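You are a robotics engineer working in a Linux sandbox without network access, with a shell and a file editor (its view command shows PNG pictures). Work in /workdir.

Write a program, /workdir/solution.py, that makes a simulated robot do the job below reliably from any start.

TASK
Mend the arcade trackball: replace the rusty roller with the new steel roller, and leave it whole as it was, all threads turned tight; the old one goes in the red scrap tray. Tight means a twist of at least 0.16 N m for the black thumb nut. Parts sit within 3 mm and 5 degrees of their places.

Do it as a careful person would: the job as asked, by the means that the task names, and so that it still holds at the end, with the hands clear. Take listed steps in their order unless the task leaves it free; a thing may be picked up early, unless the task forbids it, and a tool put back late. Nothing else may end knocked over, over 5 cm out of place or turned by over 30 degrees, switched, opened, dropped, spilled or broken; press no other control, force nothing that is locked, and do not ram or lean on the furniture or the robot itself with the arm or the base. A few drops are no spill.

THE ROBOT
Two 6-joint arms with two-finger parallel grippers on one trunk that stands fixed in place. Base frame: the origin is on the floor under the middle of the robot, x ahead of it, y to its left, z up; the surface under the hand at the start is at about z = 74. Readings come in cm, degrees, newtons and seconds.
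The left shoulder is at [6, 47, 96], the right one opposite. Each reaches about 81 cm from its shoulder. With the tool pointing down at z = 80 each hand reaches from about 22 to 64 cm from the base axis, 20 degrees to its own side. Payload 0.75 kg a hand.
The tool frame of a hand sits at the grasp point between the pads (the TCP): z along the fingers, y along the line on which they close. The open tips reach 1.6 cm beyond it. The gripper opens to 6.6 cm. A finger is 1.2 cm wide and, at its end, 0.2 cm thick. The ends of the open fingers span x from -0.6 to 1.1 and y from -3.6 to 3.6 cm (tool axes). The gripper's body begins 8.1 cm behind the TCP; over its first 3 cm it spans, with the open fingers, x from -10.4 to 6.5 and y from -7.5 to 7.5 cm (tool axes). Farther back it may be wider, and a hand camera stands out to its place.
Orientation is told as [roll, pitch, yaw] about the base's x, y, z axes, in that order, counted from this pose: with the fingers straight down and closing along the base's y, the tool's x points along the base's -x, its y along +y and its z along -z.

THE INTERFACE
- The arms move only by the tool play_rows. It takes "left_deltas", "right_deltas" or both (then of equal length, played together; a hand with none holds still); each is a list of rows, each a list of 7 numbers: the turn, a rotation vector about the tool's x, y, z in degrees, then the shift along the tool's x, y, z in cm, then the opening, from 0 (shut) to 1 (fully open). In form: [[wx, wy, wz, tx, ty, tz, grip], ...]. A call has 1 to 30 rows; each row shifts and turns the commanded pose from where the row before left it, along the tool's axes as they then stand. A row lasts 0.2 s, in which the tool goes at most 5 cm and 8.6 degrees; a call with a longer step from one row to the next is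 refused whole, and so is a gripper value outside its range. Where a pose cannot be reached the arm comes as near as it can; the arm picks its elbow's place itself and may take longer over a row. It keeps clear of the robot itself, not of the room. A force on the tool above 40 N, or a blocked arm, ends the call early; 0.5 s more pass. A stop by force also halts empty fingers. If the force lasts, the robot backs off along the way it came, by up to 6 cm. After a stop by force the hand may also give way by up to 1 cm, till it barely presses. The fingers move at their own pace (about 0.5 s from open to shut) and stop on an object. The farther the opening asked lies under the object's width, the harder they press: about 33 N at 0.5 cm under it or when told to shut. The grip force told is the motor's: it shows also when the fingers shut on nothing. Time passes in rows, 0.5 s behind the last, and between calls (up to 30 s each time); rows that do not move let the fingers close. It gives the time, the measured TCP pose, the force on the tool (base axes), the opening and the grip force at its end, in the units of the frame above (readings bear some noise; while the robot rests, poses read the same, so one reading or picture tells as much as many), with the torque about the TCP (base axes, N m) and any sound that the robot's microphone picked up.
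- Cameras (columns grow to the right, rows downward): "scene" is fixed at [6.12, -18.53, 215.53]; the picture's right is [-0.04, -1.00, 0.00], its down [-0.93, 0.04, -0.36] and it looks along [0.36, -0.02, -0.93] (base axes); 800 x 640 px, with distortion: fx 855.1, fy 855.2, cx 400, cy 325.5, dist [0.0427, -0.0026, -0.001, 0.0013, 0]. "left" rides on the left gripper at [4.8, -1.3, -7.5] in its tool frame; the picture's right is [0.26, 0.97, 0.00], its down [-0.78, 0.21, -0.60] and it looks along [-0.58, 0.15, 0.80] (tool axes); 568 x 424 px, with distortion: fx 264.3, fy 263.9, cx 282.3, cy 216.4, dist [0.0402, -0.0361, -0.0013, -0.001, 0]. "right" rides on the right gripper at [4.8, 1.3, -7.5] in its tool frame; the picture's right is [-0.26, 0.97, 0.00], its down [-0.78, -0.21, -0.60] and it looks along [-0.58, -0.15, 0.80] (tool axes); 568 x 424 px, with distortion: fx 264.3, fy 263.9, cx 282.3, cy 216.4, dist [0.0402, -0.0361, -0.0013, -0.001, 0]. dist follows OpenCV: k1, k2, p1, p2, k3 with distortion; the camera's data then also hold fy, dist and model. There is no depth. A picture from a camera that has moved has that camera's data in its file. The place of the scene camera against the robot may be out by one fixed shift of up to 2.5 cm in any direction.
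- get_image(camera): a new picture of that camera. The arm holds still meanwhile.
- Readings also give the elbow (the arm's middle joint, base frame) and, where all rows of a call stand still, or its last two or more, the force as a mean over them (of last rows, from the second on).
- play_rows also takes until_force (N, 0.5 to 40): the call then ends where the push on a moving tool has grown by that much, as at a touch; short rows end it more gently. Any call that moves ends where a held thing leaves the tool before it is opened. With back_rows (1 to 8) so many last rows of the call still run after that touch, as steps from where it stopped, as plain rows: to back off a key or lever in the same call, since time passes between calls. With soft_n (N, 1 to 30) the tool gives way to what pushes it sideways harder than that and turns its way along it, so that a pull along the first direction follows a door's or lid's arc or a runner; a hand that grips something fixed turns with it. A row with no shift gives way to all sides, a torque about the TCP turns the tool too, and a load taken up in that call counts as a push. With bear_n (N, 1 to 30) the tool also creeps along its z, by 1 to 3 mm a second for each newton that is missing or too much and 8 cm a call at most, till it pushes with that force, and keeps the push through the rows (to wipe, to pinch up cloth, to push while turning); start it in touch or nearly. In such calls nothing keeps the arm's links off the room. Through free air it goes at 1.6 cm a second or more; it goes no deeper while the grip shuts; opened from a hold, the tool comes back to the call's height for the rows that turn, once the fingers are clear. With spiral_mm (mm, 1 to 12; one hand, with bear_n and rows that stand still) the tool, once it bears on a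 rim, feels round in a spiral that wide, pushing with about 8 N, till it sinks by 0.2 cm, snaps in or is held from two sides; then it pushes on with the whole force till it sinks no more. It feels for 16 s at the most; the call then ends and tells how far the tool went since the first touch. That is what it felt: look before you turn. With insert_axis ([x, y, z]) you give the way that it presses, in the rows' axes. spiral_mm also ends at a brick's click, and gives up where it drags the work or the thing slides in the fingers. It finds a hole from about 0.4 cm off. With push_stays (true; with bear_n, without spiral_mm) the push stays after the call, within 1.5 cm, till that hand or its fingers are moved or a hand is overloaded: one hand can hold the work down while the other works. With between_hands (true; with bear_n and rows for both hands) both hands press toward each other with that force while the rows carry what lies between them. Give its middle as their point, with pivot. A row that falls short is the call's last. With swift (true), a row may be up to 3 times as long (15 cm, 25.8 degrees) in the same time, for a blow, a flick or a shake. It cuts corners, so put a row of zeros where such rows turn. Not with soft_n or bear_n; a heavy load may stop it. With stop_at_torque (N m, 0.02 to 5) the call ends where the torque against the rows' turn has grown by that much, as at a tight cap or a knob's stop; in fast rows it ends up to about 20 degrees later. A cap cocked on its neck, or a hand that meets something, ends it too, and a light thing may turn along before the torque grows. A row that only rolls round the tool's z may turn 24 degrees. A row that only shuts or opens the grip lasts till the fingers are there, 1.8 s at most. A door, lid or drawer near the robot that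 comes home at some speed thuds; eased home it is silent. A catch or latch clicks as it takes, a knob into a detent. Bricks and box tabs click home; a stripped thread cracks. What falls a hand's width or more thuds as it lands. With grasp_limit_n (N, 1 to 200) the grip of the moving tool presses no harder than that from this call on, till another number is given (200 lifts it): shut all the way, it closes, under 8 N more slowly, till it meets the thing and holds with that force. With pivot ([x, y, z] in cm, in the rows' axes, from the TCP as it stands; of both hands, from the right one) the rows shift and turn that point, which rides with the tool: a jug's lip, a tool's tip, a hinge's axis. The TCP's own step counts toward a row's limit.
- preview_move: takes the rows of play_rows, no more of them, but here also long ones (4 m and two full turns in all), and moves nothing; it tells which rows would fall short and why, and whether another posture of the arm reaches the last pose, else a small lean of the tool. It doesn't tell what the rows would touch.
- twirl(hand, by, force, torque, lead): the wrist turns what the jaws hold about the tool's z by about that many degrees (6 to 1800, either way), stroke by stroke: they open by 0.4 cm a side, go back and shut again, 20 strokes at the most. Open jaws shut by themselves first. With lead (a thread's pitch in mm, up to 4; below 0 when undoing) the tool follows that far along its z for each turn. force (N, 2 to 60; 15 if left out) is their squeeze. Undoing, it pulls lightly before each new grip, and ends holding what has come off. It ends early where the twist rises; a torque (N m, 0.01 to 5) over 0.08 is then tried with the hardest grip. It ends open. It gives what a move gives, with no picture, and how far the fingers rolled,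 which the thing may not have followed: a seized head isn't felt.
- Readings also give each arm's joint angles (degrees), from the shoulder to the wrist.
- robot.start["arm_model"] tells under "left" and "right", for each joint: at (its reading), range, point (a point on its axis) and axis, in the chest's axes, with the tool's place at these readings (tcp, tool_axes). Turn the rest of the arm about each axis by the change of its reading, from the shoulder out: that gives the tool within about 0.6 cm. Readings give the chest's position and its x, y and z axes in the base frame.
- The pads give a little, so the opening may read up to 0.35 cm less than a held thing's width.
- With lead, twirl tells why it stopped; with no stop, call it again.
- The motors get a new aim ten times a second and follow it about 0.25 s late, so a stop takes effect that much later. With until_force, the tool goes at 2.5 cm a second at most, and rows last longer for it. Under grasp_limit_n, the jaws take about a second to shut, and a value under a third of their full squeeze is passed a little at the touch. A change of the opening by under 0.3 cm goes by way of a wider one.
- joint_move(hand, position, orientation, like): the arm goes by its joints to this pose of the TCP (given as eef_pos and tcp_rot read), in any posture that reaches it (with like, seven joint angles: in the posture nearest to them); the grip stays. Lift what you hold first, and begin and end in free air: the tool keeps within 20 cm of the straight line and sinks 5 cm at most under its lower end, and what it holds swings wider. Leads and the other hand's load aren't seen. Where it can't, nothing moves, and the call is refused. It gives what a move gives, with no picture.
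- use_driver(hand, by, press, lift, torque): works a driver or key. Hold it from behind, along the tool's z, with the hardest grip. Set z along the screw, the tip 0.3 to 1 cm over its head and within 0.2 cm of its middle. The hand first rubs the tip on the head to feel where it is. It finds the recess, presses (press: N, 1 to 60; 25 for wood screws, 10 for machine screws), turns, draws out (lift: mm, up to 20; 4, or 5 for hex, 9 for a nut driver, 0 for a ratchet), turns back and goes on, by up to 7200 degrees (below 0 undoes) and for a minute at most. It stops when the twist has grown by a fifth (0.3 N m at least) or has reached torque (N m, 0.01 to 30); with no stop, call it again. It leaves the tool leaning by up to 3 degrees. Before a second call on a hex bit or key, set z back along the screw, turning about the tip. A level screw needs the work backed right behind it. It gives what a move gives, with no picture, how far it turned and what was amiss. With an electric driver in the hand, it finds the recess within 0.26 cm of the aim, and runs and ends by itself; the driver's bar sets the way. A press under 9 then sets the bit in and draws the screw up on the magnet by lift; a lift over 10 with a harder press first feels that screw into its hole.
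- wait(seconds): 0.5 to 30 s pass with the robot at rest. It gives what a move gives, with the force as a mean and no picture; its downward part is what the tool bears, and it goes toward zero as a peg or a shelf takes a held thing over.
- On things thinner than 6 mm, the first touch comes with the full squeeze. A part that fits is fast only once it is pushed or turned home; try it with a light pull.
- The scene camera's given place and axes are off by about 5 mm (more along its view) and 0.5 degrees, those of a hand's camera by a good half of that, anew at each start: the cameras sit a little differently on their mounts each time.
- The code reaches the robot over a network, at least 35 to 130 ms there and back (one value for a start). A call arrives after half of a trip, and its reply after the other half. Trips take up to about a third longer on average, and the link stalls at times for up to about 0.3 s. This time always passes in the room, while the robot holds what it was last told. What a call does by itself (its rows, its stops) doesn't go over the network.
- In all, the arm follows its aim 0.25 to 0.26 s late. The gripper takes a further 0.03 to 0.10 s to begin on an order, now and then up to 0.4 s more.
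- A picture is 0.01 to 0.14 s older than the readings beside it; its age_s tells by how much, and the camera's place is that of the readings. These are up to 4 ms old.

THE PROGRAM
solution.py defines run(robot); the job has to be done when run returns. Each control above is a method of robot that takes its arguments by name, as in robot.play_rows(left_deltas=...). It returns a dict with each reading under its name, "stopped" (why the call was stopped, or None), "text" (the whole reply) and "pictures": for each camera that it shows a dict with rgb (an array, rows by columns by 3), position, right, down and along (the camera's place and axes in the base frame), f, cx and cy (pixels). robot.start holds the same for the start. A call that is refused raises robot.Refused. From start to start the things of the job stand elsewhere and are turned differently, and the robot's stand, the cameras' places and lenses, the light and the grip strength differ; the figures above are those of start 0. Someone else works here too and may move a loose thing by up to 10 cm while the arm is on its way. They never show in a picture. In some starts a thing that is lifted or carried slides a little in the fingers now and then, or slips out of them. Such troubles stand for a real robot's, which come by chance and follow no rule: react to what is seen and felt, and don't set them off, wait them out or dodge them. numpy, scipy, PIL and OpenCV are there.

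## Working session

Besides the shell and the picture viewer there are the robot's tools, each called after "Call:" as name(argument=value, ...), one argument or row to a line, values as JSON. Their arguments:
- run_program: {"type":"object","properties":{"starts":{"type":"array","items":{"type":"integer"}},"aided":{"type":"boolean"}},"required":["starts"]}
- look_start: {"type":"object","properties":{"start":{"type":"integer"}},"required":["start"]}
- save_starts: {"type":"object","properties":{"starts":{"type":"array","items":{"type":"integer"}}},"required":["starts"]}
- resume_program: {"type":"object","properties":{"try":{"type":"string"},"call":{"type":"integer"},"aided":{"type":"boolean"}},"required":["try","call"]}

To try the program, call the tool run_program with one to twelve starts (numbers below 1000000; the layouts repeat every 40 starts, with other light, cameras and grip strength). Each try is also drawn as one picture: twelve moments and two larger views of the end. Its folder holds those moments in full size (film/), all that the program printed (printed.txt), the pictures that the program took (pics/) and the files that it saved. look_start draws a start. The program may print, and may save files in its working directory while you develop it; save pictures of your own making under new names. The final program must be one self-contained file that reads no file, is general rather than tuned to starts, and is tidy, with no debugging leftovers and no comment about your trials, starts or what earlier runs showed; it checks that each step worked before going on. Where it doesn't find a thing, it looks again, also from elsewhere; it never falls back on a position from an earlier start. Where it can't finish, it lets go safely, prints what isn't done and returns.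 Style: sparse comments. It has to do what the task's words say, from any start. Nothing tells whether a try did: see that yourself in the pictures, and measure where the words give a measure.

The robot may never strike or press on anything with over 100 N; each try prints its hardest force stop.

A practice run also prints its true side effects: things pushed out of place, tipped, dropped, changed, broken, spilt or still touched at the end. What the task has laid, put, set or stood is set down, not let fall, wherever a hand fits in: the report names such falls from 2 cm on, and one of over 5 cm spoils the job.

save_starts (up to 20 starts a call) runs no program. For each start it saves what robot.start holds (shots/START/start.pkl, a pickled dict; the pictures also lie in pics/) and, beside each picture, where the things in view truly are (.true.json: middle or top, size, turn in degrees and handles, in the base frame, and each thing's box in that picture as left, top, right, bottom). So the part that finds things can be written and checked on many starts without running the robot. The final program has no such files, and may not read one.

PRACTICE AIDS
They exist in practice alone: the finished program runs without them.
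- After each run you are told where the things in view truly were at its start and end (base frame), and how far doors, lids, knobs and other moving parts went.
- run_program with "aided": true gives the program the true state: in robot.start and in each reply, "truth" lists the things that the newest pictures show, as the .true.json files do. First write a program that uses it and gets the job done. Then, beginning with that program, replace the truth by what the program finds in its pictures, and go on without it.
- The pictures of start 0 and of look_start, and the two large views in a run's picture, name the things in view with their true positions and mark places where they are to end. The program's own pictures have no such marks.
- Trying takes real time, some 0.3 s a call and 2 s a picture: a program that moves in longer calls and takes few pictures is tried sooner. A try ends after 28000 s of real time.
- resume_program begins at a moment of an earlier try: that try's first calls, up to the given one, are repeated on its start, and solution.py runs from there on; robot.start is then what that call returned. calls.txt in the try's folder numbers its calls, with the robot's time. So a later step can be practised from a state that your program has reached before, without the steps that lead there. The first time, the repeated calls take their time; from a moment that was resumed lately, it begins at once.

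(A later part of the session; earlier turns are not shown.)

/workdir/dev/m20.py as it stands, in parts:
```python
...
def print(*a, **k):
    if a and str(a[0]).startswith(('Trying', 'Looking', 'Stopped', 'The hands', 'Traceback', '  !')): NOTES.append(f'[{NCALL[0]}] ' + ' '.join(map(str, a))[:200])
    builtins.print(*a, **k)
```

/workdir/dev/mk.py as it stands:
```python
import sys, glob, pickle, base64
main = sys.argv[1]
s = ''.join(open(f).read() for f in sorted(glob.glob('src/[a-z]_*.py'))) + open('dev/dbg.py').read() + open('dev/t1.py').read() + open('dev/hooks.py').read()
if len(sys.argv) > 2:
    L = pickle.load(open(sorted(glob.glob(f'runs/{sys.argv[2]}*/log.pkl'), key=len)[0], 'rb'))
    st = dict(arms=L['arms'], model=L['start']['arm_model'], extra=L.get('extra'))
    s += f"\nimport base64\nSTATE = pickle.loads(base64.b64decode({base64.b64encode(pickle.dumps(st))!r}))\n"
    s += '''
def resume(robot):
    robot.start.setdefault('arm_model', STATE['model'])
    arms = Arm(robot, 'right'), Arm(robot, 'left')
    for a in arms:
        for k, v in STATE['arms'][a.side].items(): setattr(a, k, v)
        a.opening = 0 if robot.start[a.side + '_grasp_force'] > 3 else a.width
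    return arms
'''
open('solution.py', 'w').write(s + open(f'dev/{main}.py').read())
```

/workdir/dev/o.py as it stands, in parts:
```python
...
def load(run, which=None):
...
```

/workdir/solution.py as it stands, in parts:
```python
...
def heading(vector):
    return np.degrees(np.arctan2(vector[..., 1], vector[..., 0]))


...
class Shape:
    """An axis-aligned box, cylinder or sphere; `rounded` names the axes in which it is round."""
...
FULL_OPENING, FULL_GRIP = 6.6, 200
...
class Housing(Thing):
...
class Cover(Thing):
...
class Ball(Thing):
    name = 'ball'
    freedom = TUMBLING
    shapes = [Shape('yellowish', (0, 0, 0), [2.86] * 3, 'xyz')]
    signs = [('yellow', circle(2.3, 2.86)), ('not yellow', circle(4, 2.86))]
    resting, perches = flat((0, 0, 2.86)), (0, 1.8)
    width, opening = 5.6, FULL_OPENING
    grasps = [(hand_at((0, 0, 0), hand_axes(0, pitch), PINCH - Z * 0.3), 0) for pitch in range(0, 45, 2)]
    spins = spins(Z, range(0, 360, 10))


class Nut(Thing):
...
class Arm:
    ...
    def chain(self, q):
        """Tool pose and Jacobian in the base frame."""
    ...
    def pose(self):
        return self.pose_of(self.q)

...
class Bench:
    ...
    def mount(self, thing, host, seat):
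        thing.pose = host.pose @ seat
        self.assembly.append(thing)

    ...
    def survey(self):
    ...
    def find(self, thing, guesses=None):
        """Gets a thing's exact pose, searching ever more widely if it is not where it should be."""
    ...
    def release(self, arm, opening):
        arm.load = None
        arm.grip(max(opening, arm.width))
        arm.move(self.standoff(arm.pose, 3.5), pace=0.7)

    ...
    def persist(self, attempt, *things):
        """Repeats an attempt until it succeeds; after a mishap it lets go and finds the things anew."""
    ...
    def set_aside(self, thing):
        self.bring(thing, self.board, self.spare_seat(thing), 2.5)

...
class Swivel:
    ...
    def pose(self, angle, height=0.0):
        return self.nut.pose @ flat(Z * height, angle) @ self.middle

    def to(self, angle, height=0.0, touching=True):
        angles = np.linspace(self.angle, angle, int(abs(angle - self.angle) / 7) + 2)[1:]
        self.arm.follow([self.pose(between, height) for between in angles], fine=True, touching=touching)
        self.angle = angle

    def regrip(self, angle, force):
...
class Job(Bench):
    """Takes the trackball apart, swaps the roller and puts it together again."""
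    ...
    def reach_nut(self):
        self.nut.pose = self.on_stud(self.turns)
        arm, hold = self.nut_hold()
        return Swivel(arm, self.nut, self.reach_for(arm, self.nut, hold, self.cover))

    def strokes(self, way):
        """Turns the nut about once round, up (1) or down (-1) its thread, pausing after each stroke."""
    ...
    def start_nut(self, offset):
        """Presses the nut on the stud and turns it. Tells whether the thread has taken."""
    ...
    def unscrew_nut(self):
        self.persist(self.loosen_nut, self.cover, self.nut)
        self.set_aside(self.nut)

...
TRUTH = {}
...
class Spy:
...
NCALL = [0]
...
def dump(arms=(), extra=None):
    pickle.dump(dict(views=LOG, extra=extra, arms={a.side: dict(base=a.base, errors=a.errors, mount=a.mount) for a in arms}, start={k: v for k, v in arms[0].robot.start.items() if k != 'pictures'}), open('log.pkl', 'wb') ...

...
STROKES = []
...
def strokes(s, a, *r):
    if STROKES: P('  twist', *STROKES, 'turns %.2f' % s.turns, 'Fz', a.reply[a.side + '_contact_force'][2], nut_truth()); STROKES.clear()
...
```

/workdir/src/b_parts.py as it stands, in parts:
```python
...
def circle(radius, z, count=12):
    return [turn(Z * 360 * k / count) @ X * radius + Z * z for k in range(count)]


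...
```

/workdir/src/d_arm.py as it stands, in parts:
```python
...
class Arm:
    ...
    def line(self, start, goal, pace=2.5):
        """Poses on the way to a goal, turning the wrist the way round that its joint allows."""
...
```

```bash
cd /workdir && python3 - <<'E'
import pickle,glob
for r in sorted(glob.glob('runs/03[28]_*')+glob.glob('runs/04[01]_*')):
    try: L=pickle.load(open(r+'/log.pkl','rb'))
    except Exception as e: continue
    if 'Done: screw' not in open(r+'/printed.txt').read(): continue
    a,b=L['views'][0]['truth'],L['views'][-1]['truth']
    f=lambda t:(t['black thumb nut']['yaw']-t['arcade trackball housing']['yaw']-90+180)%360-180
    lean=[l for l in open(r+'/printed.txt') if 'choose thumb nut' in l][-1].strip()
    print(r, f(a), f(b), b['large yellow ball']['centre'], lean)
E
ls runs | grep -E '^02[89]'; cat runs/028*/printed.txt | cut -c1-200 | head -60
```

```text
runs/032_start0 -90.0 -75.0 [51.4, -13.8, 79.6] 759   choose thumb nut right ['9', '9'] ['9', '2']
runs/032_start37 -90.0 -62.0 [46.3, -4.5, 79.6] 714   choose thumb nut right ['20', '17'] ['20', '2']
runs/032_start5 -90.0 -4.0 [46.5, -4.8, 79.6] 805   choose thumb nut right ['20', '19'] ['20', '0']
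runs/032_start8 -90.0 6.0 [46.4, -14.1, 79.6] 721   choose thumb nut right ['1', '2'] ['0', '0']
runs/038_start13 -90.0 -116.0 [46.2, -9.3, 79.6] 739   choose thumb nut right ['8', '8'] ['8', '2']
runs/038_start22 -90.0 5.0 [46.0, -9.0, 79.6] 739   choose thumb nut right ['7', '5'] ['7', '0']
runs/038_start23 -90.0 -63.0 [50.9, -9.5, 79.6] 759   choose thumb nut right ['21', '19'] ['21', '1']
runs/038_start36 -90.0 4.0 [44.6, -9.2, 79.6] 767   choose thumb nut right ['3', '2'] ['3', '2']
runs/038_start58 -90.0 -116.0 [46.0, -9.2, 79.6] 748   choose thumb nut right ['8', '7'] ['8', '2']
runs/038_start60 -90.0 -108.0 [46.8, -4.7, 79.6] 785   choose thumb nut right ['23', '21'] ['23', '1']
runs/040_start38 -90.0 -46.0 [46.4, -4.5, 79.6] 1190   choose thumb nut right ['18', '15'] ['18', '1']
runs/041_start10 -90.0 -5.0 [46.2, -24.1, 79.6] 978   choose thumb nut right ['0', '4'] ['0', '4']
runs/041_start26 -90.0 -162.0 [51.1, -9.3, 79.6] 1090   choose thumb nut right ['23', '20'] ['23', '1']
runs/041_start28 -90.0 4.0 [46.1, -4.5, 79.6] 1114   choose thumb nut right ['17', '13'] ['17', '1']
runs/041_start33 -90.0 -56.0 [46.0, -4.3, 79.6] 1037   choose thumb nut right ['20', '16'] ['20', '1']
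runs/041_start36 -90.0 -110.0 [45.2, -9.3, 79.6] 1070   choose thumb nut right ['16', '11'] ['4', '11']
runs/041_start9 -90.0 84.0 [46.4, -4.7, 79.6] 1156   choose thumb nut right ['21', '19'] ['21', '1']
028_start37
029_start37
lean 15
10 gripped [-0.09  0.02 -0.04] yaw -24.8 lead6 -0.04 2.39 29.6 [3.7, 3.9, 7.7] [0.06, 0.32, 0.02] tz 0.03 [-90.0, -90.0]
11 loosen [-0.07  0.01 -0.03] yaw -23.6 lead6 -0.62 2.39 30.8 [-5.3, -4.7, 0.7] [0.03, -0.32, -0.02] tz -0.00 [-89.0, -90.0]
12 loosen [-0.07  0.02 -0.03] yaw -21.5 lead6 -0.43 2.39 30.4 [-5.8, -6.0, 0.5] [0.04, -0.31, -0.07] tz 0.04 [-87.0, -90.0]
13 loosen [-0.07  0.01 -0.03] yaw -19.8 lead6 -0.69 2.39 29.7 [-3.0, -1.7, 1.7] [-0.01, -0.2, -0.07] tz 0.04 [-85.0, -90.0]
14 loosen [-0.07  0.01 -0.03] yaw -17.4 lead6 -0.24 2.39 30.5 [-2.3, -3.8, 2.9] [-0.02, -0.23, -0.03] tz -0.00 [-83.0, -90.0]
15 loosen [-0.06  0.01 -0.03] yaw -15.6 lead6 -0.42 2.39 29.8 [-4.6, -5.1, 0.9] [0.06, -0.32, -0.04] tz 0.01 [-81.0, -90.0]
16 loose [-0.04 -0.05 -0.04] yaw 24.2 lead6 -0.70 2.39 29.8 [-0.5, 0.6, 5.9] [-0.16, 0.05, -0.04] tz 0.03 [-41.0, -90.0]
18 grip 4 [-0.07 -0.14 -0.23] yaw 24.2 lead6 -0.68 2.46 4.8 [1.3, 2.4, 3.2] [-0.05, 0.14, 0.01] tz 0.02 [-41.0, -90.0]
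19   tighten [-0.09 -0.13 -0.2 ] yaw 14.7 lead6 -0.06 2.46 5.2 [-2.3, -2.6, 2.7] [0.07, 0.05, 0.0] tz 0.02 [-50.0, -90.0]
20   tighten [-0.13 -0.1  -0.15] yaw 4.6 lead6 -0.24 2.46 4.6 [-3.2, -2.8, 1.8] [0.13, -0.08, 0.07] tz -0.06 [-60.0, -90.0]
21   tighten [-0.14 -0.07 -0.14] yaw -5.2 lead6 -0.02 2.46 4.6 [1.5, 0.2, 1.7] [0.11, 0.0, 0.05] tz -0.02 [-70.0, -90.0]
25 grip 4 [-0.03 -0.02 -0.13] yaw 25.5 lead6 0.17 2.51 3.3 [-0.1, 1.6, 4.3] [-0.13, 0.16, 0.07] tz -0.04 [-70.0, -90.0]
26   tighten [-0.01  0.   -0.02] yaw 15.9 lead6 0.68 2.53 4.3 [-8.0, -6.6, 0.3] [0.13, -0.04, 0.02] tz -0.01 [-77.0, -90.0]
27   tighten [-0.01  0.03 -0.01] yaw 5.8 lead6 0.36 2.55 4.5 [-4.7, -4.5, -0.5] [0.08, -0.01, 0.1] tz -0.08 [-85.0, -90.0]
28   tighten [-0.11 -0.05  0.03] yaw -4.5 lead6 0.08 2.58 5.2 [5.0, 5.4, 6.2] [-0.05, 0.13, 0.03] tz -0.02 [-85.0, -90.0]
32 grip 6 [0.01 0.08 0.02] yaw 25.2 lead6 -0.34 2.53 7.2 [-2.7, -1.4, 1.4] [-0.02, 0.0, -0.05] tz 0.05 [-85.0, -90.0]
33   tighten [0.02 0.06 0.03] yaw 15.9 lead6 0.61 2.46 5.2 [-0.4, -0.9, 0.4] [0.02, -0.03, 0.06] tz -0.06 [-86.0, -90.0]
34   tighten [0.03 0.06 0.04] yaw 5.8 lead6 0.37 2.46 5.4 [-5.3, -3.6, -1.3] [0.13, -0.1, 0.09] tz -0.08 [-93.0, -90.0]
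35   tighten [0.04 0.07 0.04] yaw -4.1 lead6 0.52 2.51 6.2 [1.0, 0.1, 2.2] [0.0, 0.16, 0.11] tz -0.08 [-99.0, -90.0]
39 grip 9 [ 0.02  0.08 -0.02] yaw 24.9 lead6 0.03 2.53 8.0 [-0.9, -1.3, 1.3] [-0.09, 0.1, 0.04] tz -0.02 [-99.0, -90.0]
40   tighten [-0.01 -0.    0.03] yaw 15.6 lead6 0.77 2.53 8.0 [-4.4, -4.2, -3.2] [0.12, -0.05, 0.04] tz -0.03 [-99.0, -90.0]
41   tighten [-0.03 -0.05 -0.05] yaw 5.3 lead6 0.37 2.46 6.7 [0.6, -0.7, -0.7] [-0.06, 0.13, 0.03] tz -0.01 [-99.0, -90.0]
42   tighten [-0.05 -0.03 -0.05] yaw -4.3 lead6 0.74 2.51 7.1 [-3.9, -3.5, 0.6] [0.14, -0.09, 0.12] tz -0.10 [-99.0, -90.0]
46 grip 12 [-0.05 -0.08 -0.33] yaw 25.3 lead6 -0.05 2.53 10.9 [-8.2, -6.1, 0.0] [0.11, -0.11, -0.07] tz 0.05 [-99.0, -90.0]
47   tighten [-0.04 -0.04 -0.23] yaw 15.3 lead6 0.29 2.53 10.5 [-3.5, -3.4, 1.1] [0.1, -0.03, 0.11] tz -0.10 [-100.0, -90.0]
48   tighten [-0.01  0.   -0.19] yaw 5.2 lead6 0.17 2.46 8.9 [-4.2, -3.8, 0.5] [0.12, -0.08, 0.02] tz -0.01 [-100.0, -90.0]
49   tighten [ 0.05  0.08 -0.21] yaw -4.3 lead6 0.80 2.46 11.4 [0.4, -0.5, 7.2] [-0.15, 0.16, 0.1] tz -0.10 [-102.0, -90.0]
53 grip 16 [-0.    0.04 -0.1 ] yaw 25.0 lead6 -0.05 2.51 13.8 [-1.6, -2.2, -0.3] [-0.02, 0.03, 0.04] tz -0.03 [-102.0, -90.0]
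54   tighten [ 0.01  0.07 -0.14] yaw 15.9 lead6 1.00 2.53 15.4 [-5.6, -5.4, -1.1] [0.14, -0.05, 0.12] tz -0.11 [-102.0, -90.0]
55   tighten [-0.01  0.03 -0.12] yaw 5.2 lead6 0.08 2.46 14.6 [-0.5, -1.3, -1.0] [0.0, 0.06, 0.08] tz -0.07 [-102.0, -90.0]
56   tighten [-0.02  0.03 -0.13] yaw -3.9 lead6 1.21 2.44 14.1 [4.3, 2.5, 0.9] [-0.04, 0.14, 0.3] tz -0.28 [-104.0, -90.0]
```

```bash
cd /workdir && cat runs/028*/printed.txt | cut -c1-200 | sed -n '33,80p'; echo; cat runs/029*/printed.txt | cut -c1-200 | head -50
```

```text
lean 15
-43/0:0.09,0.7 -45/0:0.01,0.4 -48/0:0.05,0.0 -50/0:-0.03,0.3 -53/0:-0.03,0.2 -56/0:0.02,-0.2 -58/0:0.01,0.1 -60/0:0.08,0.4 -63/0:0.03,0.1 -65/0:-0.04,0.2 -68/0:-0.04,-0.2 -70/0:0.05,0.7 -73/0:0.08,0.4
34 end [-0.08  0.08 -0.09] yaw -24.6 lead6 0.46 2.39 29.8 [1.0, -1.5, 1.1] [-0.02, 0.06, 0.14] tz -0.13 [-90.0, -90.0]
-92/-1:0.12,0.7 -95/-1:0.07,0.4 -97/-1:0.14,0.7 -99/-1:0.20,0.9 -99/-1:0.09,0.8 -99/-1:0.15,0.9 -100/-1:0.11,0.6 -100/-1:0.08,0.1 -101/-1:0.21,1.1 -102/-1:0.27,1.2 -104/-1:0.30,1.2 -106/-1:0.25,1.3 -1
58 end [-0.19  0.11 -0.07] yaw -23.1 lead6 1.74 2.39 30.1 [5.5, 3.8, 4.1] [0.07, 0.09, 0.55] tz -0.50 [-121.0, -91.0]
-122/-1:0.11,0.8 -122/-1:0.02,0.3 -122/-1:0.19,0.7 -122/-1:0.32,1.5 -122/-1:0.47,1.7 -123/-1:0.45,2.2 -124/-1:0.44,1.9 -125/-1:0.42,2.0 -125/-1:0.37,1.6 -125/-1:0.31,1.5 -126/-1:0.29,1.2 -126/-1:0.30,
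82 end [-0.2   0.12 -0.07] yaw -24.2 lead6 0.87 2.39 29.9 [-0.2, -4.1, -0.1] [0.18, 0.13, 0.33] tz -0.25 [-126.0, -91.0]
-127/-1:0.21,1.1 -127/-1:0.19,0.9 -127/-1:0.13,0.8 -127/-1:0.04,0.4 -127/-1:0.14,1.3 -127/-1:0.26,1.4 -127/-1:0.27,1.4 -129/-1:0.23,1.1 -129/-1:0.55,2.2 -130/-1:0.46,1.9 -131/-1:0.22,1.1 -132/-2:0.39,
106 end [-0.17  0.34  0.03] yaw -24.1 lead6 1.19 2.46 30.6 [-6.1, -6.7, 0.1] [0.01, 0.09, 0.26] tz -0.24 [-152.0, -92.0]
-153/-2:0.17,1.1 -153/-2:0.27,1.2 -153/-2:0.42,1.9 -154/-3:0.25,1.5 -154/-4:0.34,1.6 -154/-4:0.38,1.7 -154/-4:0.37,1.7 -155/-4:0.32,1.6 -155/-4:0.33,1.4 -155/-4:0.23,1.0 -155/-4:0.25,1.1 -155/-4:0.14,
130 end [-0.38  0.6  -0.06] yaw -23.8 lead6 1.88 2.39 30.1 [1.5, -2.1, -0.1] [0.01, 0.06, 0.37] tz -0.35 [-156.0, -95.0]
```

```bash
cd /workdir && cat runs/029*/printed.txt; sed -n '/^def run/,$p' runs/029*/solution.py | tail -30; cat dev/t1.py | head -30
```

```text
lean 15
-43/0:0.09,0.7 -45/0:0.01,0.4 -48/0:0.05,0.0 -50/0:-0.03,0.3 -53/0:-0.03,0.2 -56/0:0.02,-0.2 -58/0:0.01,0.1 -60/0:0.08,0.4 -63/0:0.03,0.1 -65/0:-0.04,0.2 -68/0:-0.04,-0.2 -70/0:0.05,0.7 -73/0:0.08,0.4 -75/0:0.05,0.6 -78/0:0.02,0.4 -80/0:0.08,0.8 -83/0:0.01,0.2 -85/0:0.05,0.1 -88/0:0.04,-0.0 -90/0:0.13,0.5
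34 end [-0.08  0.08 -0.09] yaw -24.6 lead6 0.46 2.39 29.8 [1.0, -1.5, 1.1] [-0.02, 0.06, 0.14] tz -0.13 [-90.0, -90.0]
-92/-1:0.12,0.7 -95/-1:0.07,0.4 -97/-1:0.14,0.7 -99/-1:0.20,0.9 -99/-1:0.09,0.8 -99/-1:0.15,0.9 -100/-1:0.11,0.6 -100/-1:0.08,0.1 -101/-1:0.21,1.1 -102/-1:0.27,1.2 -104/-1:0.30,1.2 -106/-1:0.25,1.3 -108/-1:0.27,1.3 -110/-1:0.30,1.4 -112/-1:0.29,1.5 -114/-1:0.36,1.5 -116/-1:0.39,1.6 -117/-1:0.39,1.9 -119/-1:0.46,2.1 -121/-1:0.50,1.7
58 end [-0.19  0.11 -0.07] yaw -23.1 lead6 1.74 2.39 30.1 [5.5, 3.8, 4.1] [0.07, 0.09, 0.55] tz -0.50 [-121.0, -91.0]
-122/-1:0.11,0.8 -122/-1:0.02,0.3 -122/-1:0.19,0.7 -122/-1:0.32,1.5 -122/-1:0.47,1.7 -123/-1:0.45,2.2 -124/-1:0.44,1.9 -125/-1:0.42,2.0 -125/-1:0.37,1.6 -125/-1:0.31,1.5 -126/-1:0.29,1.2 -126/-1:0.30,1.2 -126/-1:0.25,1.5 -126/-1:0.24,0.9 -126/-1:0.22,0.8 -126/-1:0.15,0.6 -126/-1:0.13,0.8 -126/-1:0.07,0.4 -126/-1:0.14,0.5 -126/-1:0.25,0.9
82 end [-0.2   0.12 -0.07] yaw -24.2 lead6 0.87 2.39 29.9 [-0.2, -4.1, -0.1] [0.18, 0.13, 0.33] tz -0.25 [-126.0, -91.0]
-127/-1:0.21,1.1 -127/-1:0.19,0.9 -127/-1:0.13,0.8 -127/-1:0.04,0.4 -127/-1:0.14,1.3 -127/-1:0.26,1.4 -127/-1:0.27,1.4 -129/-1:0.23,1.1 -129/-1:0.55,2.2 -130/-1:0.46,1.9 -131/-1:0.22,1.1 -132/-2:0.39,1.7 -135/-2:0.12,0.8 -138/-2:0.11,0.9 -140/-2:0.17,0.9 -142/-2:0.17,1.0 -145/-2:0.24,1.0 -147/-2:0.20,1.0 -150/-2:0.22,1.1 -152/-2:0.24,1.2
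106 end [-0.17  0.34  0.03] yaw -24.1 lead6 1.19 2.46 30.6 [-6.1, -6.7, 0.1] [0.01, 0.09, 0.26] tz -0.24 [-152.0, -92.0]
-153/-2:0.17,1.1 -153/-2:0.27,1.2 -153/-2:0.42,1.9 -154/-3:0.25,1.5 -154/-4:0.34,1.6 -154/-4:0.38,1.7 -154/-4:0.37,1.7 -155/-4:0.32,1.6 -155/-4:0.33,1.4 -155/-4:0.23,1.0 -155/-4:0.25,1.1 -155/-4:0.14,0.7 -155/-4:-0.00,0.5 -155/-4:0.09,0.7 -155/-4:0.12,0.6 -155/-4:0.18,1.1 -155/-4:0.20,1.3 -155/-4:0.26,1.3 -156/-5:0.32,1.6 -156/-5:0.35,1.9
130 end [-0.38  0.6  -0.06] yaw -23.8 lead6 1.88 2.39 30.1 [1.5, -2.1, -0.1] [0.01, 0.06, 0.37] tz -0.35 [-156.0, -95.0]
def run(robot):
    robot = Spy(robot)
    A, left = resume(robot)
    P = Housing.nut_seat[:3, 3].copy(); b = A.bearing(P)
    for lean in range(0, 30):
        at = lambda a=0, dz=0: hand_at(P + Z * dz, hand_axes(b + a, lean))
        if A.spare_reach(at(0, 1)) > 2.2: break
    print('lean', lean)
    A.opening = 3.6
    A.move(raised(A.pose, 3), at(0, 5)); A.go(at(0, 1.5)); A.go(at(0, .1), pace=.4)
    def sh(tag):
        r = A.reply
        print(NCALL[0], tag, P - apply(A.pose, PINCH), 'yaw %.1f' % (heading(A.pose[:3, 1]) - 90 - b), 'lead6 %.2f' % (A.aim - A.q)[5], A.width, r['right_grasp_force'], r['right_contact_force'], r['right_wrist_torque'], 'tz %.2f' % (A.pose[:3, 2] @ r['right_wrist_torque']), [TRUTH[k]['yaw'] for k in ('black thumb nut', 'cream trackball cover')])
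    def arc(a0, a1, step=7, **k): A.follow([at(a, .1) for a in np.linspace(a0, a1, int(abs(a1 - a0) / step) + 2)[1:]], fine=True, **k)
    A.look()
    arc(0, -25); A.grip(0, grasp_limit_n=200)
    arc(-25, 25, touching=True)
    for k in range(5):
        out = []
        A.grip(0)
        for a in np.arange(25, -24, -2.5):
            arc(a, a - 2.5, touching=True)
            r = A.reply
            out.append('%d/%d:%.2f,%.1f' % (TRUTH['black thumb nut']['yaw'], TRUTH['cream trackball cover']['yaw'] + 90, -A.pose[:3, 2] @ r['right_wrist_torque'], (A.aim - A.q)[5]))
        print(*out); sh('end')
        A.grip(3.6); arc(-25, 25); arc(25, 25)
def show(arm, tag, goal=None):
    r = arm.reply
    print(NCALL[0], tag, 'miss', None if goal is None else gap(goal, arm.pose), 'lead', arm.aim - arm.q, 'w', arm.width, 'F', r[arm.side + '_contact_force'], r[arm.side + '_wrist_torque'])
```

```bash
cd /workdir && grep -h '  ! ' runs/04*/printed.txt runs/03*/printed.txt | grep -v DROP | sed 's/[0-9.]\+/N/g' | sort | uniq -c | sort -rn | head -12 | cut -c1-250
cat > dev/m23.py <<'E'

import traceback
def run(robot):
    robot = Spy(robot)
    J = Job(robot); rec = []
    try:
        J.survey()
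        def stroke(way, n):
            hand = J.reach_nut(); lim = min(hand.limit, 30)
            hand.regrip(-way * lim, FULL_GRIP)
            while way * hand.angle < lim:
                hand.to(hand.angle + 2 * way); A = hand.arm; r = A.reply
                rec.append(dict(n=n, way=way, cmd=hand.angle, yaw=heading(A.pose[:3, 1]), F=r[A.side + '_contact_force'], T=r[A.side + '_wrist_torque'], tz=-A.chain(A.q)[0][:3, 2] @ r[A.side + '_wrist_torque'], w=A.width, g=r[A.side + '_grasp_force'], lead=(A.aim - A.q)[5],
                                nut=TRUTH['black thumb nut']['yaw'], cover=TRUTH['cream trackball cover']['yaw'], housing=TRUTH['arcade trackball housing']['yaw'], c=TRUTH['cream trackball cover']['centre'], call=NCALL[0]))
            STROKES.clear()
            J.release(hand.arm, Nut.opening)
        n = 0
        for _ in range(5): stroke(-1, n); n += 1
        for _ in range(4):
            stroke(1, n); n += 1
            if -75 < rec[-1]['nut'] < 0: break
        for _ in range(5): stroke(-1, n); n += 1
    except Exception: print(traceback.format_exc()[-900:])
    dump(J.arms, rec)
    print(' ' * 3000)
E
python3 dev/mk.py m23 && python3 -c "import ast;ast.parse(open('solution.py').read())"
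```

```text
     58   ! N ['head pan, tilt: [-N, N]']
      5 [N]   ! N ['right hand out of reach, approached as far as the arm can: row N (row N: joint N at its end (N is at the shoulder); short by N cm and N degrees)']
      5   ! N ['right hand out of reach, approached as far as the arm can: row N (row N: joint N at its end (N is at the shoulder); short by N cm and N degrees)']
      4   ! N ['stopped in row N (right hand): the force on the tool passed its limit at N N (the readings are from after the stop); the commanded pose is now the measured one']
      1 [N]   ! N ['stopped in row N (right hand): the held thing left the tool; the commanded pose is now the measured one']
      1 [N]   ! N ["right hand out of reach, approached as far as the arm can: row N (row N: the arm would meet the robot's body; short by N cm and N degrees)"]
      1   ! N ['stopped in row N (right hand): the held thing left the tool; the commanded pose is now the measured one']
      1   ! N ['stopped in row N (left hand): the held thing left the tool; the commanded pose is now the measured one']
      1   ! N ["right hand out of reach, approached as far as the arm can: row N (row N: the arm would meet the robot's body; short by N cm and N degrees)"]
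```

Call:
run_program(
  starts=[8,10,22,26,9],
  aided=true,
)

```text
start 8: the program ran to its end; ended at 916 s after 722 calls; force stops 0; side effects: none; picture: runs/042_start8/film.png
truly, at the start (base frame, cm): new steel roller middle [55.1, -28.0, 76.1], turned 82.0 degrees; steel roller middle [47.8, -11.5, 77.1], turned 0.0 degrees; large yellow ball middle [46.0, -14.0, 79.6], turned -90.0 degrees; cream trackball cover middle [46.8, -14.0, 80.7], turned -90.0 degrees; black thumb nut middle [51.6, -14.0, 82.0], turned -90.0 degrees; red scrap tray top [47.5, 17.0, 75.2], turned -90.0 degrees; red scrap tray middle [47.5, 17.0, 76.0], turned -90.0 degrees; arcade trackball housing middle [46.9, -14.0, 78.3], turned -90.0 degrees; blue work board middle [53.5, -14.0, 75.4], turned -90.0 degrees; red trackball ball middle [48.0, 38.0, 76.4], turned -25.0 degrees; small white dish middle [48.0, 38.0, 75.0], turned -25.0 degrees
truly, at the end (base frame, cm): new steel roller middle [55.1, -28.0, 76.1], turned 82.0 degrees; large yellow ball middle [46.0, -14.0, 79.6], turned -92.0 degrees; cream trackball cover middle [46.9, -14.0, 80.7], turned -92.0 degrees; black thumb nut middle [51.6, -14.2, 82.0], turned -139.0 degrees; red scrap tray top [47.5, 17.0, 75.2], turned -90.0 degrees; arcade trackball housing middle [46.9, -14.0, 78.3], turned -92.0 degrees; blue work board middle [53.5, -14.0, 75.4], turned -90.0 degrees; keypad leaflet middle [83.9, -9.0, 87.3], turned -90.0 degrees; red scrap tray middle [47.5, 17.0, 76.0], turned -90.0 degrees; red trackball ball middle [48.0, 38.0, 76.4], turned -25.0 degrees; small white dish middle [48.0, 38.0, 75.0], turned -25.0 degrees

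start 10: the program ran to its end; ended at 983 s after 802 calls; force stops 0; side effects: none; picture: runs/042_start10/film.png
truly, at the start (base frame, cm): new steel roller middle [60.3, -19.2, 75.7], turned -131.0 degrees; large yellow ball middle [46.0, -24.0, 79.6], turned -90.0 degrees; cream trackball cover middle [46.8, -24.0, 80.7], turned -90.0 degrees; black thumb nut middle [51.6, -24.0, 82.0], turned -90.0 degrees; red scrap tray top [47.5, 7.0, 75.2], turned -90.0 degrees; red scrap tray middle [47.5, 7.0, 76.0], turned -90.0 degrees; red trackball ball middle [44.5, 26.2, 76.4], turned 17.0 degrees; arcade trackball housing middle [46.9, -24.0, 78.3], turned -90.0 degrees; small white dish middle [44.5, 26.2, 75.0], turned 17.0 degrees; blue work board middle [53.5, -24.0, 75.4], turned -90.0 degrees
truly, at the end (base frame, cm): new steel roller middle [60.2, -19.1, 75.7], turned -132.0 degrees; large yellow ball middle [46.0, -23.9, 79.6], turned -91.0 degrees; cream trackball cover middle [46.9, -24.0, 80.7], turned -90.0 degrees; black thumb nut middle [51.6, -24.0, 82.0], turned -140.0 degrees; rusty roller middle [43.5, -25.8, 77.1], turned -90.0 degrees; red scrap tray top [47.5, 7.0, 75.2], turned -90.0 degrees; arcade trackball housing middle [46.9, -24.0, 78.3], turned -90.0 degrees; blue work board middle [53.5, -24.0, 75.4], turned -90.0 degrees; keypad leaflet middle [83.9, -19.0, 87.3], turned -90.0 degrees; red scrap tray middle [47.5, 7.0, 76.0], turned -90.0 degrees; red trackball ball middle [44.5, 26.2, 76.4], turned 17.0 degrees; small white dish middle [44.5, 26.2, 75.0], turned 17.0 degrees

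start 22: the program ran to its end; ended at 956 s after 766 calls; force stops 0; side effects: none; picture: runs/042_start22/film.png
truly, at the start (base frame, cm): new steel roller middle [57.8, -9.8, 75.7], turned -94.0 degrees; large yellow ball middle [46.0, -9.0, 79.6], turned -90.0 degrees; cream trackball cover middle [46.8, -9.0, 80.7], turned -90.0 degrees; black thumb nut middle [51.6, -9.0, 82.0], turned -90.0 degrees; red scrap tray top [47.5, 22.0, 75.2], turned -90.0 degrees; arcade trackball housing middle [46.9, -9.0, 78.3], turned -90.0 degrees; red scrap tray middle [47.5, 22.0, 76.0], turned -90.0 degrees; blue work board middle [53.5, -9.0, 75.4], turned -90.0 degrees
truly, at the end (base frame, cm): new steel roller middle [57.8, -9.8, 75.7], turned -94.0 degrees; large yellow ball middle [45.6, -9.2, 79.6], turned -93.0 degrees; cream trackball cover middle [46.5, -9.2, 80.7], turned -93.0 degrees; black thumb nut middle [51.2, -9.5, 82.0], turned -137.0 degrees; red scrap tray top [47.5, 22.0, 75.2], turned -90.0 degrees; arcade trackball housing middle [46.5, -9.2, 78.3], turned -93.0 degrees; blue work board middle [53.5, -9.0, 75.4], turned -90.0 degrees; keypad leaflet middle [83.9, -4.0, 87.3], turned -90.0 degrees; red scrap tray middle [47.5, 22.0, 76.0], turned -90.0 degrees; red trackball ball middle [46.6, 43.8, 76.4], turned -28.0 degrees; small white dish middle [46.6, 43.8, 75.0], turned -28.0 degrees

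start 26: the program ran to its end; ended at 955 s after 804 calls; force stops 0; side effects: none; picture: runs/042_start26/film.png
truly, at the start (base frame, cm): new steel roller middle [53.0, -27.5, 75.7], turned -102.0 degrees; large yellow ball middle [51.0, -9.0, 79.6], turned -90.0 degrees; cream trackball cover middle [51.8, -9.0, 80.7], turned -90.0 degrees; black thumb nut middle [56.6, -9.0, 82.0], turned -90.0 degrees; red scrap tray top [52.5, 22.0, 75.2], turned -90.0 degrees; red scrap tray middle [52.5, 22.0, 76.0], turned -90.0 degrees; arcade trackball housing middle [51.9, -9.0, 78.3], turned -90.0 degrees; blue work board middle [58.5, -9.0, 75.4], turned -90.0 degrees
truly, at the end (base frame, cm): new steel roller middle [53.1, -27.5, 75.7], turned -102.0 degrees; steel roller middle [52.9, -6.7, 77.1], turned -3.0 degrees; large yellow ball middle [50.9, -9.1, 79.6], turned -93.0 degrees; cream trackball cover middle [51.7, -9.2, 80.7], turned -93.0 degrees; black thumb nut middle [56.5, -9.4, 82.0], turned 132.0 degrees; red scrap tray top [52.5, 22.0, 75.2], turned -90.0 degrees; arcade trackball housing middle [51.8, -9.2, 78.3], turned -93.0 degrees; blue work board middle [58.5, -9.0, 75.4], turned -90.0 degrees; keypad leaflet middle [88.9, -4.0, 87.3], turned -90.0 degrees; red scrap tray middle [52.5, 22.0, 76.0], turned -90.0 degrees; red trackball ball middle [55.9, 48.5, 76.4], turned -13.0 degrees; small white dish middle [55.9, 48.5, 75.0], turned -13.0 degrees

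start 9: the program ran to its end; ended at 906 s after 737 calls; force stops 0; side effects: none; picture: runs/042_start9/film.png
truly, at the start (base frame, cm): new steel roller middle [45.2, 5.9, 75.7], turned -18.0 degrees; large yellow ball middle [46.0, -4.0, 79.6], turned -90.0 degrees; cream trackball cover middle [46.8, -4.0, 80.7], turned -90.0 degrees; black thumb nut middle [51.6, -4.0, 82.0], turned -90.0 degrees; red scrap tray top [47.5, 27.0, 75.2], turned -90.0 degrees; arcade trackball housing middle [46.9, -4.0, 78.3], turned -90.0 degrees; red scrap tray middle [47.5, 27.0, 76.0], turned -90.0 degrees; blue work board middle [53.5, -4.0, 75.4], turned -90.0 degrees; red trackball ball middle [47.6, 45.2, 76.4], turned 19.0 degrees; small white dish middle [47.6, 45.2, 75.0], turned 19.0 degrees
truly, at the end (base frame, cm): new steel roller middle [45.2, 5.7, 75.7], turned -18.0 degrees; steel roller middle [47.9, -1.6, 77.1], turned -2.0 degrees; large yellow ball middle [45.9, -4.1, 79.6], turned -93.0 degrees; cream trackball cover middle [46.9, -4.1, 80.7], turned -92.0 degrees; black thumb nut middle [51.6, -4.3, 82.0], turned 149.0 degrees; red scrap tray top [47.5, 27.0, 75.2], turned -90.0 degrees; arcade trackball housing middle [46.8, -4.1, 78.3], turned -92.0 degrees; blue work board middle [53.5, -4.0, 75.4], turned -90.0 degrees; keypad leaflet middle [83.9, 1.0, 87.3], turned -90.0 degrees; red scrap tray middle [47.5, 27.0, 76.0], turned -90.0 degrees; red trackball ball middle [47.6, 45.2, 76.4], turned 19.0 degrees; small white dish middle [47.6, 45.2, 75.0], turned 19.0 degrees
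```

```bash
cd /workdir && cat > dev/tq.py <<'E'
import pickle,glob,sys,cv2,numpy as np
runs=sorted(glob.glob(f'runs/{sys.argv[1]}_*'))
W,H=1500,200
im=np.full((H*len(runs),W,3),255,np.uint8)
for k,r in enumerate(runs):
    rec=pickle.load(open(r+'/log.pkl','rb'))['extra']
    y0=k*H+H-60
    for v in (-.2,0,.16,.32,.48): cv2.line(im,(0,int(y0-v*200)),(W,int(y0-v*200)),(215,215,215) if v else (150,150,150)); cv2.putText(im,str(v),(0,int(y0-v*200)),0,.35,(0,0,0))
    cv2.putText(im,r[5:],(40,k*H+12),0,.45,(0,0,0))
    ang=np.unwrap([d['nut']-d['housing'] for d in rec],period=360)
    xs=30+np.arange(len(rec))*3.4
    for i in range(1,len(rec)):
        if rec[i]['n']!=rec[i-1]['n']:
            cv2.line(im,(int(xs[i]-2),k*H),(int(xs[i]-2),k*H+H),(200,200,200)); cv2.putText(im,'%d'%ang[i-1],(int(xs[i]-20),k*H+H-4),0,.4,(255,0,0)); continue
        mv=abs(ang[min(i+1,len(rec)-1)]-ang[i-1])>=2.5
        cv2.line(im,(int(xs[i-1]),int(y0-rec[i-1]['tz']*200)),(int(xs[i]),int(y0-rec[i]['tz']*200)),(0,0,255) if mv else (0,0,0),1,16)
        cv2.circle(im,(int(xs[i]),int(y0-rec[i]['T'][2]*200)),1,(0,170,0))
        cv2.line(im,(int(xs[i-1]),int(y0+ang[i-1]*.9)),(int(xs[i]),int(y0+ang[i]*.9)),(255,0,0),1,16)
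cv2.imwrite('pics/m.png',im)
E
python3 dev/tq.py 042
```

```text
(no output)
```

View /workdir/pics/m.png

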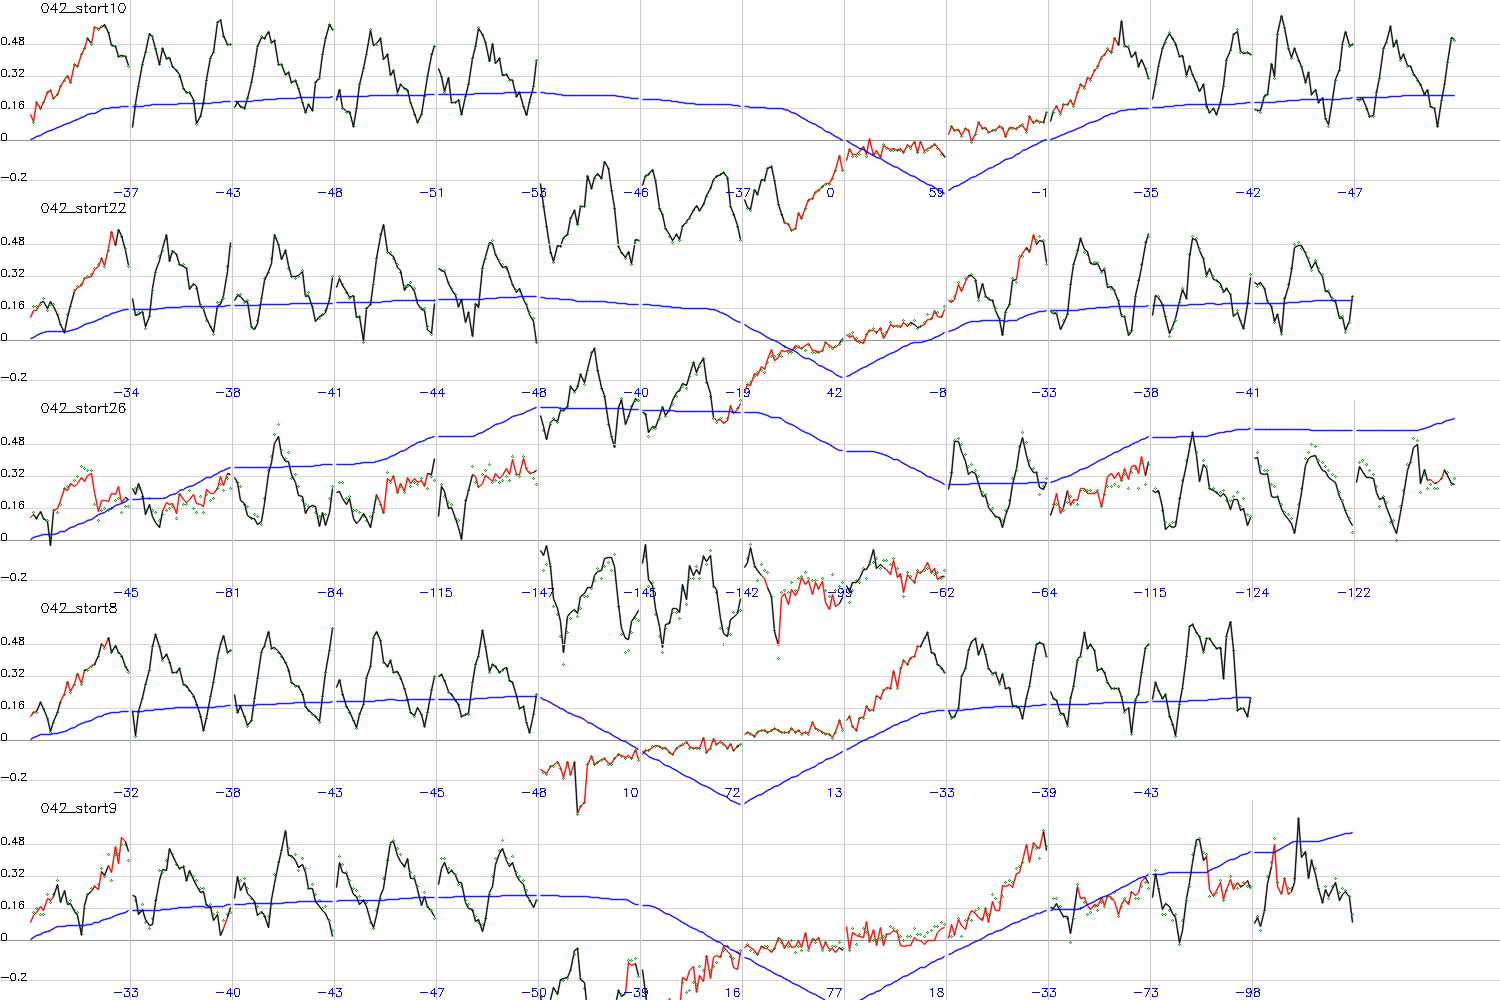

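```bash
cd /workdir
cat > dev/m24.py <<'E'

import traceback
def run(robot):
    robot = Spy(robot)
    J = Job(robot); rec = []
    try:
        J.survey(); J.unscrew_nut(); J.set_aside(J.cover); J.find(J.housing)
        fake = Cover()
        fake.shapes = [Shape(s.colour, s.centre - Z * 6.5, s.half, ''.join(a for a, r in zip('xyz', s.rounded) if r), s.solid) for s in Housing.shapes] + [Shape('yellowish', (0, 0, -1.7), [2.86] * 3, 'xyz')]
        J.cover.name = 'real cover'; J.cover = fake; J.things.append(fake); J.mount(fake, J.housing, Housing.cover_seat)
        offsets = itertools.cycle([np.zeros(3)] * 2 + circle(0.15, 0, 4) + circle(0.25, 0, 6))
        J.persist(lambda: any(J.start_nut(next(offsets)) for _ in range(3)), J.nut)
        while J.turns > 1.2:
            for hand in J.strokes(-1):
                if J.turns < 1: J.release(hand.arm, Nut.opening); break
        def stroke(way, n):
            hand = J.reach_nut(); lim = min(hand.limit, 45)
            hand.regrip(-way * lim, FULL_GRIP)
            while way * hand.angle < lim:
                hand.to(hand.angle + (2 if rec and abs(rec[-1]['tz']) > .09 else 5) * way); A = hand.arm; r = A.reply
                rec.append(dict(n=n, way=way, cmd=hand.angle, yaw=heading(A.pose[:3, 1]), F=r[A.side + '_contact_force'], T=r[A.side + '_wrist_torque'], tz=-A.chain(A.q)[0][:3, 2] @ r[A.side + '_wrist_torque'], w=A.width, g=r[A.side + '_grasp_force'], lead=(A.aim - A.q)[5],
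                                nut=TRUTH['black thumb nut']['yaw'], housing=TRUTH['arcade trackball housing']['yaw'], c=TRUTH['black thumb nut']['centre'], call=NCALL[0]))
            STROKES.clear()
            J.release(hand.arm, Nut.opening)
            return np.mean([d['tz'] for d in rec if d['n'] == n])
        hard = 0; J.turns = 0
        for n in range(30):
            hard += stroke(-1, n) > .16
            if hard >= 4: break
        for n in range(30, 33): stroke(1, n)
    except Exception: print(traceback.format_exc()[-900:])
    dump(J.arms, rec)
    print(' ' * 3000)
E
python3 dev/mk.py m24 && python3 -c "import ast;ast.parse(open('solution.py').read())"
```

```text
(no output)
```

Call:
run_program(
  starts=[8,10,9],
  aided=true,
)

```text
start 8: the program ran to its end; ended at 1544 s after 991 calls; force stops 0; side effects: none; picture: runs/043_start8/film.png
truly, at the start (base frame, cm): new steel roller middle [55.1, -28.0, 76.1], turned 82.0 degrees; steel roller middle [47.8, -11.5, 77.1], turned 0.0 degrees; large yellow ball middle [46.0, -14.0, 79.6], turned -90.0 degrees; cream trackball cover middle [46.8, -14.0, 80.7], turned -90.0 degrees; black thumb nut middle [51.6, -14.0, 82.0], turned -90.0 degrees; red scrap tray top [47.5, 17.0, 75.2], turned -90.0 degrees; red scrap tray middle [47.5, 17.0, 76.0], turned -90.0 degrees; arcade trackball housing middle [46.9, -14.0, 78.3], turned -90.0 degrees; blue work board middle [53.5, -14.0, 75.4], turned -90.0 degrees; red trackball ball middle [48.0, 38.0, 76.4], turned -25.0 degrees; small white dish middle [48.0, 38.0, 75.0], turned -25.0 degrees
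truly, at the end (base frame, cm): new steel roller middle [55.1, -28.0, 76.1], turned 82.0 degrees; steel roller middle [48.2, -11.7, 77.1], turned -3.0 degrees; large yellow ball middle [46.2, -14.2, 79.6], turned -93.0 degrees; cream trackball cover middle [56.1, -43.9, 76.9], turned -91.0 degrees; black thumb nut middle [51.8, -14.5, 82.1], turned -111.0 degrees; rusty roller middle [43.6, -15.9, 77.1], turned -93.0 degrees; red scrap tray top [47.5, 17.0, 75.2], turned -90.0 degrees; arcade trackball housing middle [47.1, -14.2, 78.3], turned -93.0 degrees; blue work board middle [53.5, -14.0, 75.4], turned -90.0 degrees; keypad leaflet middle [83.9, -9.0, 87.3], turned -90.0 degrees; red scrap tray middle [47.5, 17.0, 76.0], turned -90.0 degrees; red trackball ball middle [48.0, 38.0, 76.4], turned -25.0 degrees; small white dish middle [48.0, 38.0, 75.0], turned -25.0 degrees

start 10: the program ran to its end; ended at 1539 s after 1014 calls; force stops 0; side effects: none; picture: runs/043_start10/film.png
truly, at the start (base frame, cm): new steel roller middle [60.3, -19.2, 75.7], turned -131.0 degrees; large yellow ball middle [46.0, -24.0, 79.6], turned -90.0 degrees; cream trackball cover middle [46.8, -24.0, 80.7], turned -90.0 degrees; black thumb nut middle [51.6, -24.0, 82.0], turned -90.0 degrees; red scrap tray top [47.5, 7.0, 75.2], turned -90.0 degrees; red scrap tray middle [47.5, 7.0, 76.0], turned -90.0 degrees; red trackball ball middle [44.5, 26.2, 76.4], turned 17.0 degrees; arcade trackball housing middle [46.9, -24.0, 78.3], turned -90.0 degrees; small white dish middle [44.5, 26.2, 75.0], turned 17.0 degrees; blue work board middle [53.5, -24.0, 75.4], turned -90.0 degrees
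truly, at the end (base frame, cm): new steel roller middle [60.2, -19.1, 75.7], turned -132.0 degrees; steel roller middle [48.0, -21.6, 77.1], turned -1.0 degrees; large yellow ball middle [46.2, -24.1, 79.6], turned -91.0 degrees; cream trackball cover middle [46.8, -9.0, 76.9], turned -90.0 degrees; black thumb nut middle [51.8, -24.2, 82.1], turned -105.0 degrees; rusty roller middle [43.6, -25.9, 77.1], turned -91.0 degrees; red scrap tray top [47.5, 7.0, 75.2], turned -90.0 degrees; arcade trackball housing middle [47.0, -24.1, 78.3], turned -91.0 degrees; blue work board middle [53.5, -24.0, 75.4], turned -90.0 degrees; keypad leaflet middle [83.9, -19.0, 87.3], turned -90.0 degrees; red scrap tray middle [47.5, 7.0, 76.0], turned -90.0 degrees; red trackball ball middle [44.5, 26.2, 76.4], turned 17.0 degrees; small white dish middle [44.5, 26.2, 75.0], turned 17.0 degrees

start 9: the program ran to its end; ended at 1693 s after 1138 calls; force stops 0; side effects: none; picture: runs/043_start9/film.png
truly, at the start (base frame, cm): new steel roller middle [45.2, 5.9, 75.7], turned -18.0 degrees; large yellow ball middle [46.0, -4.0, 79.6], turned -90.0 degrees; cream trackball cover middle [46.8, -4.0, 80.7], turned -90.0 degrees; black thumb nut middle [51.6, -4.0, 82.0], turned -90.0 degrees; red scrap tray top [47.5, 27.0, 75.2], turned -90.0 degrees; arcade trackball housing middle [46.9, -4.0, 78.3], turned -90.0 degrees; red scrap tray middle [47.5, 27.0, 76.0], turned -90.0 degrees; blue work board middle [53.5, -4.0, 75.4], turned -90.0 degrees; red trackball ball middle [47.6, 45.2, 76.4], turned 19.0 degrees; small white dish middle [47.6, 45.2, 75.0], turned 19.0 degrees
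truly, at the end (base frame, cm): new steel roller middle [45.2, 5.7, 75.7], turned -18.0 degrees; steel roller middle [48.4, -2.4, 77.1], turned -8.0 degrees; large yellow ball middle [46.2, -4.6, 79.6], turned -98.0 degrees; cream trackball cover middle [56.1, -33.7, 76.9], turned -90.0 degrees; black thumb nut middle [51.8, -5.4, 82.1], turned 146.0 degrees; rusty roller middle [43.5, -6.1, 77.1], turned -98.0 degrees; red scrap tray top [47.5, 27.0, 75.2], turned -90.0 degrees; arcade trackball housing middle [47.1, -4.8, 78.3], turned -98.0 degrees; blue work board middle [53.5, -4.0, 75.4], turned -90.0 degrees; keypad leaflet middle [83.9, 1.0, 87.3], turned -90.0 degrees; red trackball ball middle [47.6, 45.2, 76.4], turned 19.0 degrees; red scrap tray middle [47.5, 27.0, 76.0], turned -90.0 degrees; small white dish middle [47.6, 45.2, 75.0], turned 19.0 degrees
```

```bash
cd /workdir && python3 dev/tq.py 043 && grep -h -A8 Traceback runs/043*/printed.txt | head -20
```

```text
(no output)
```

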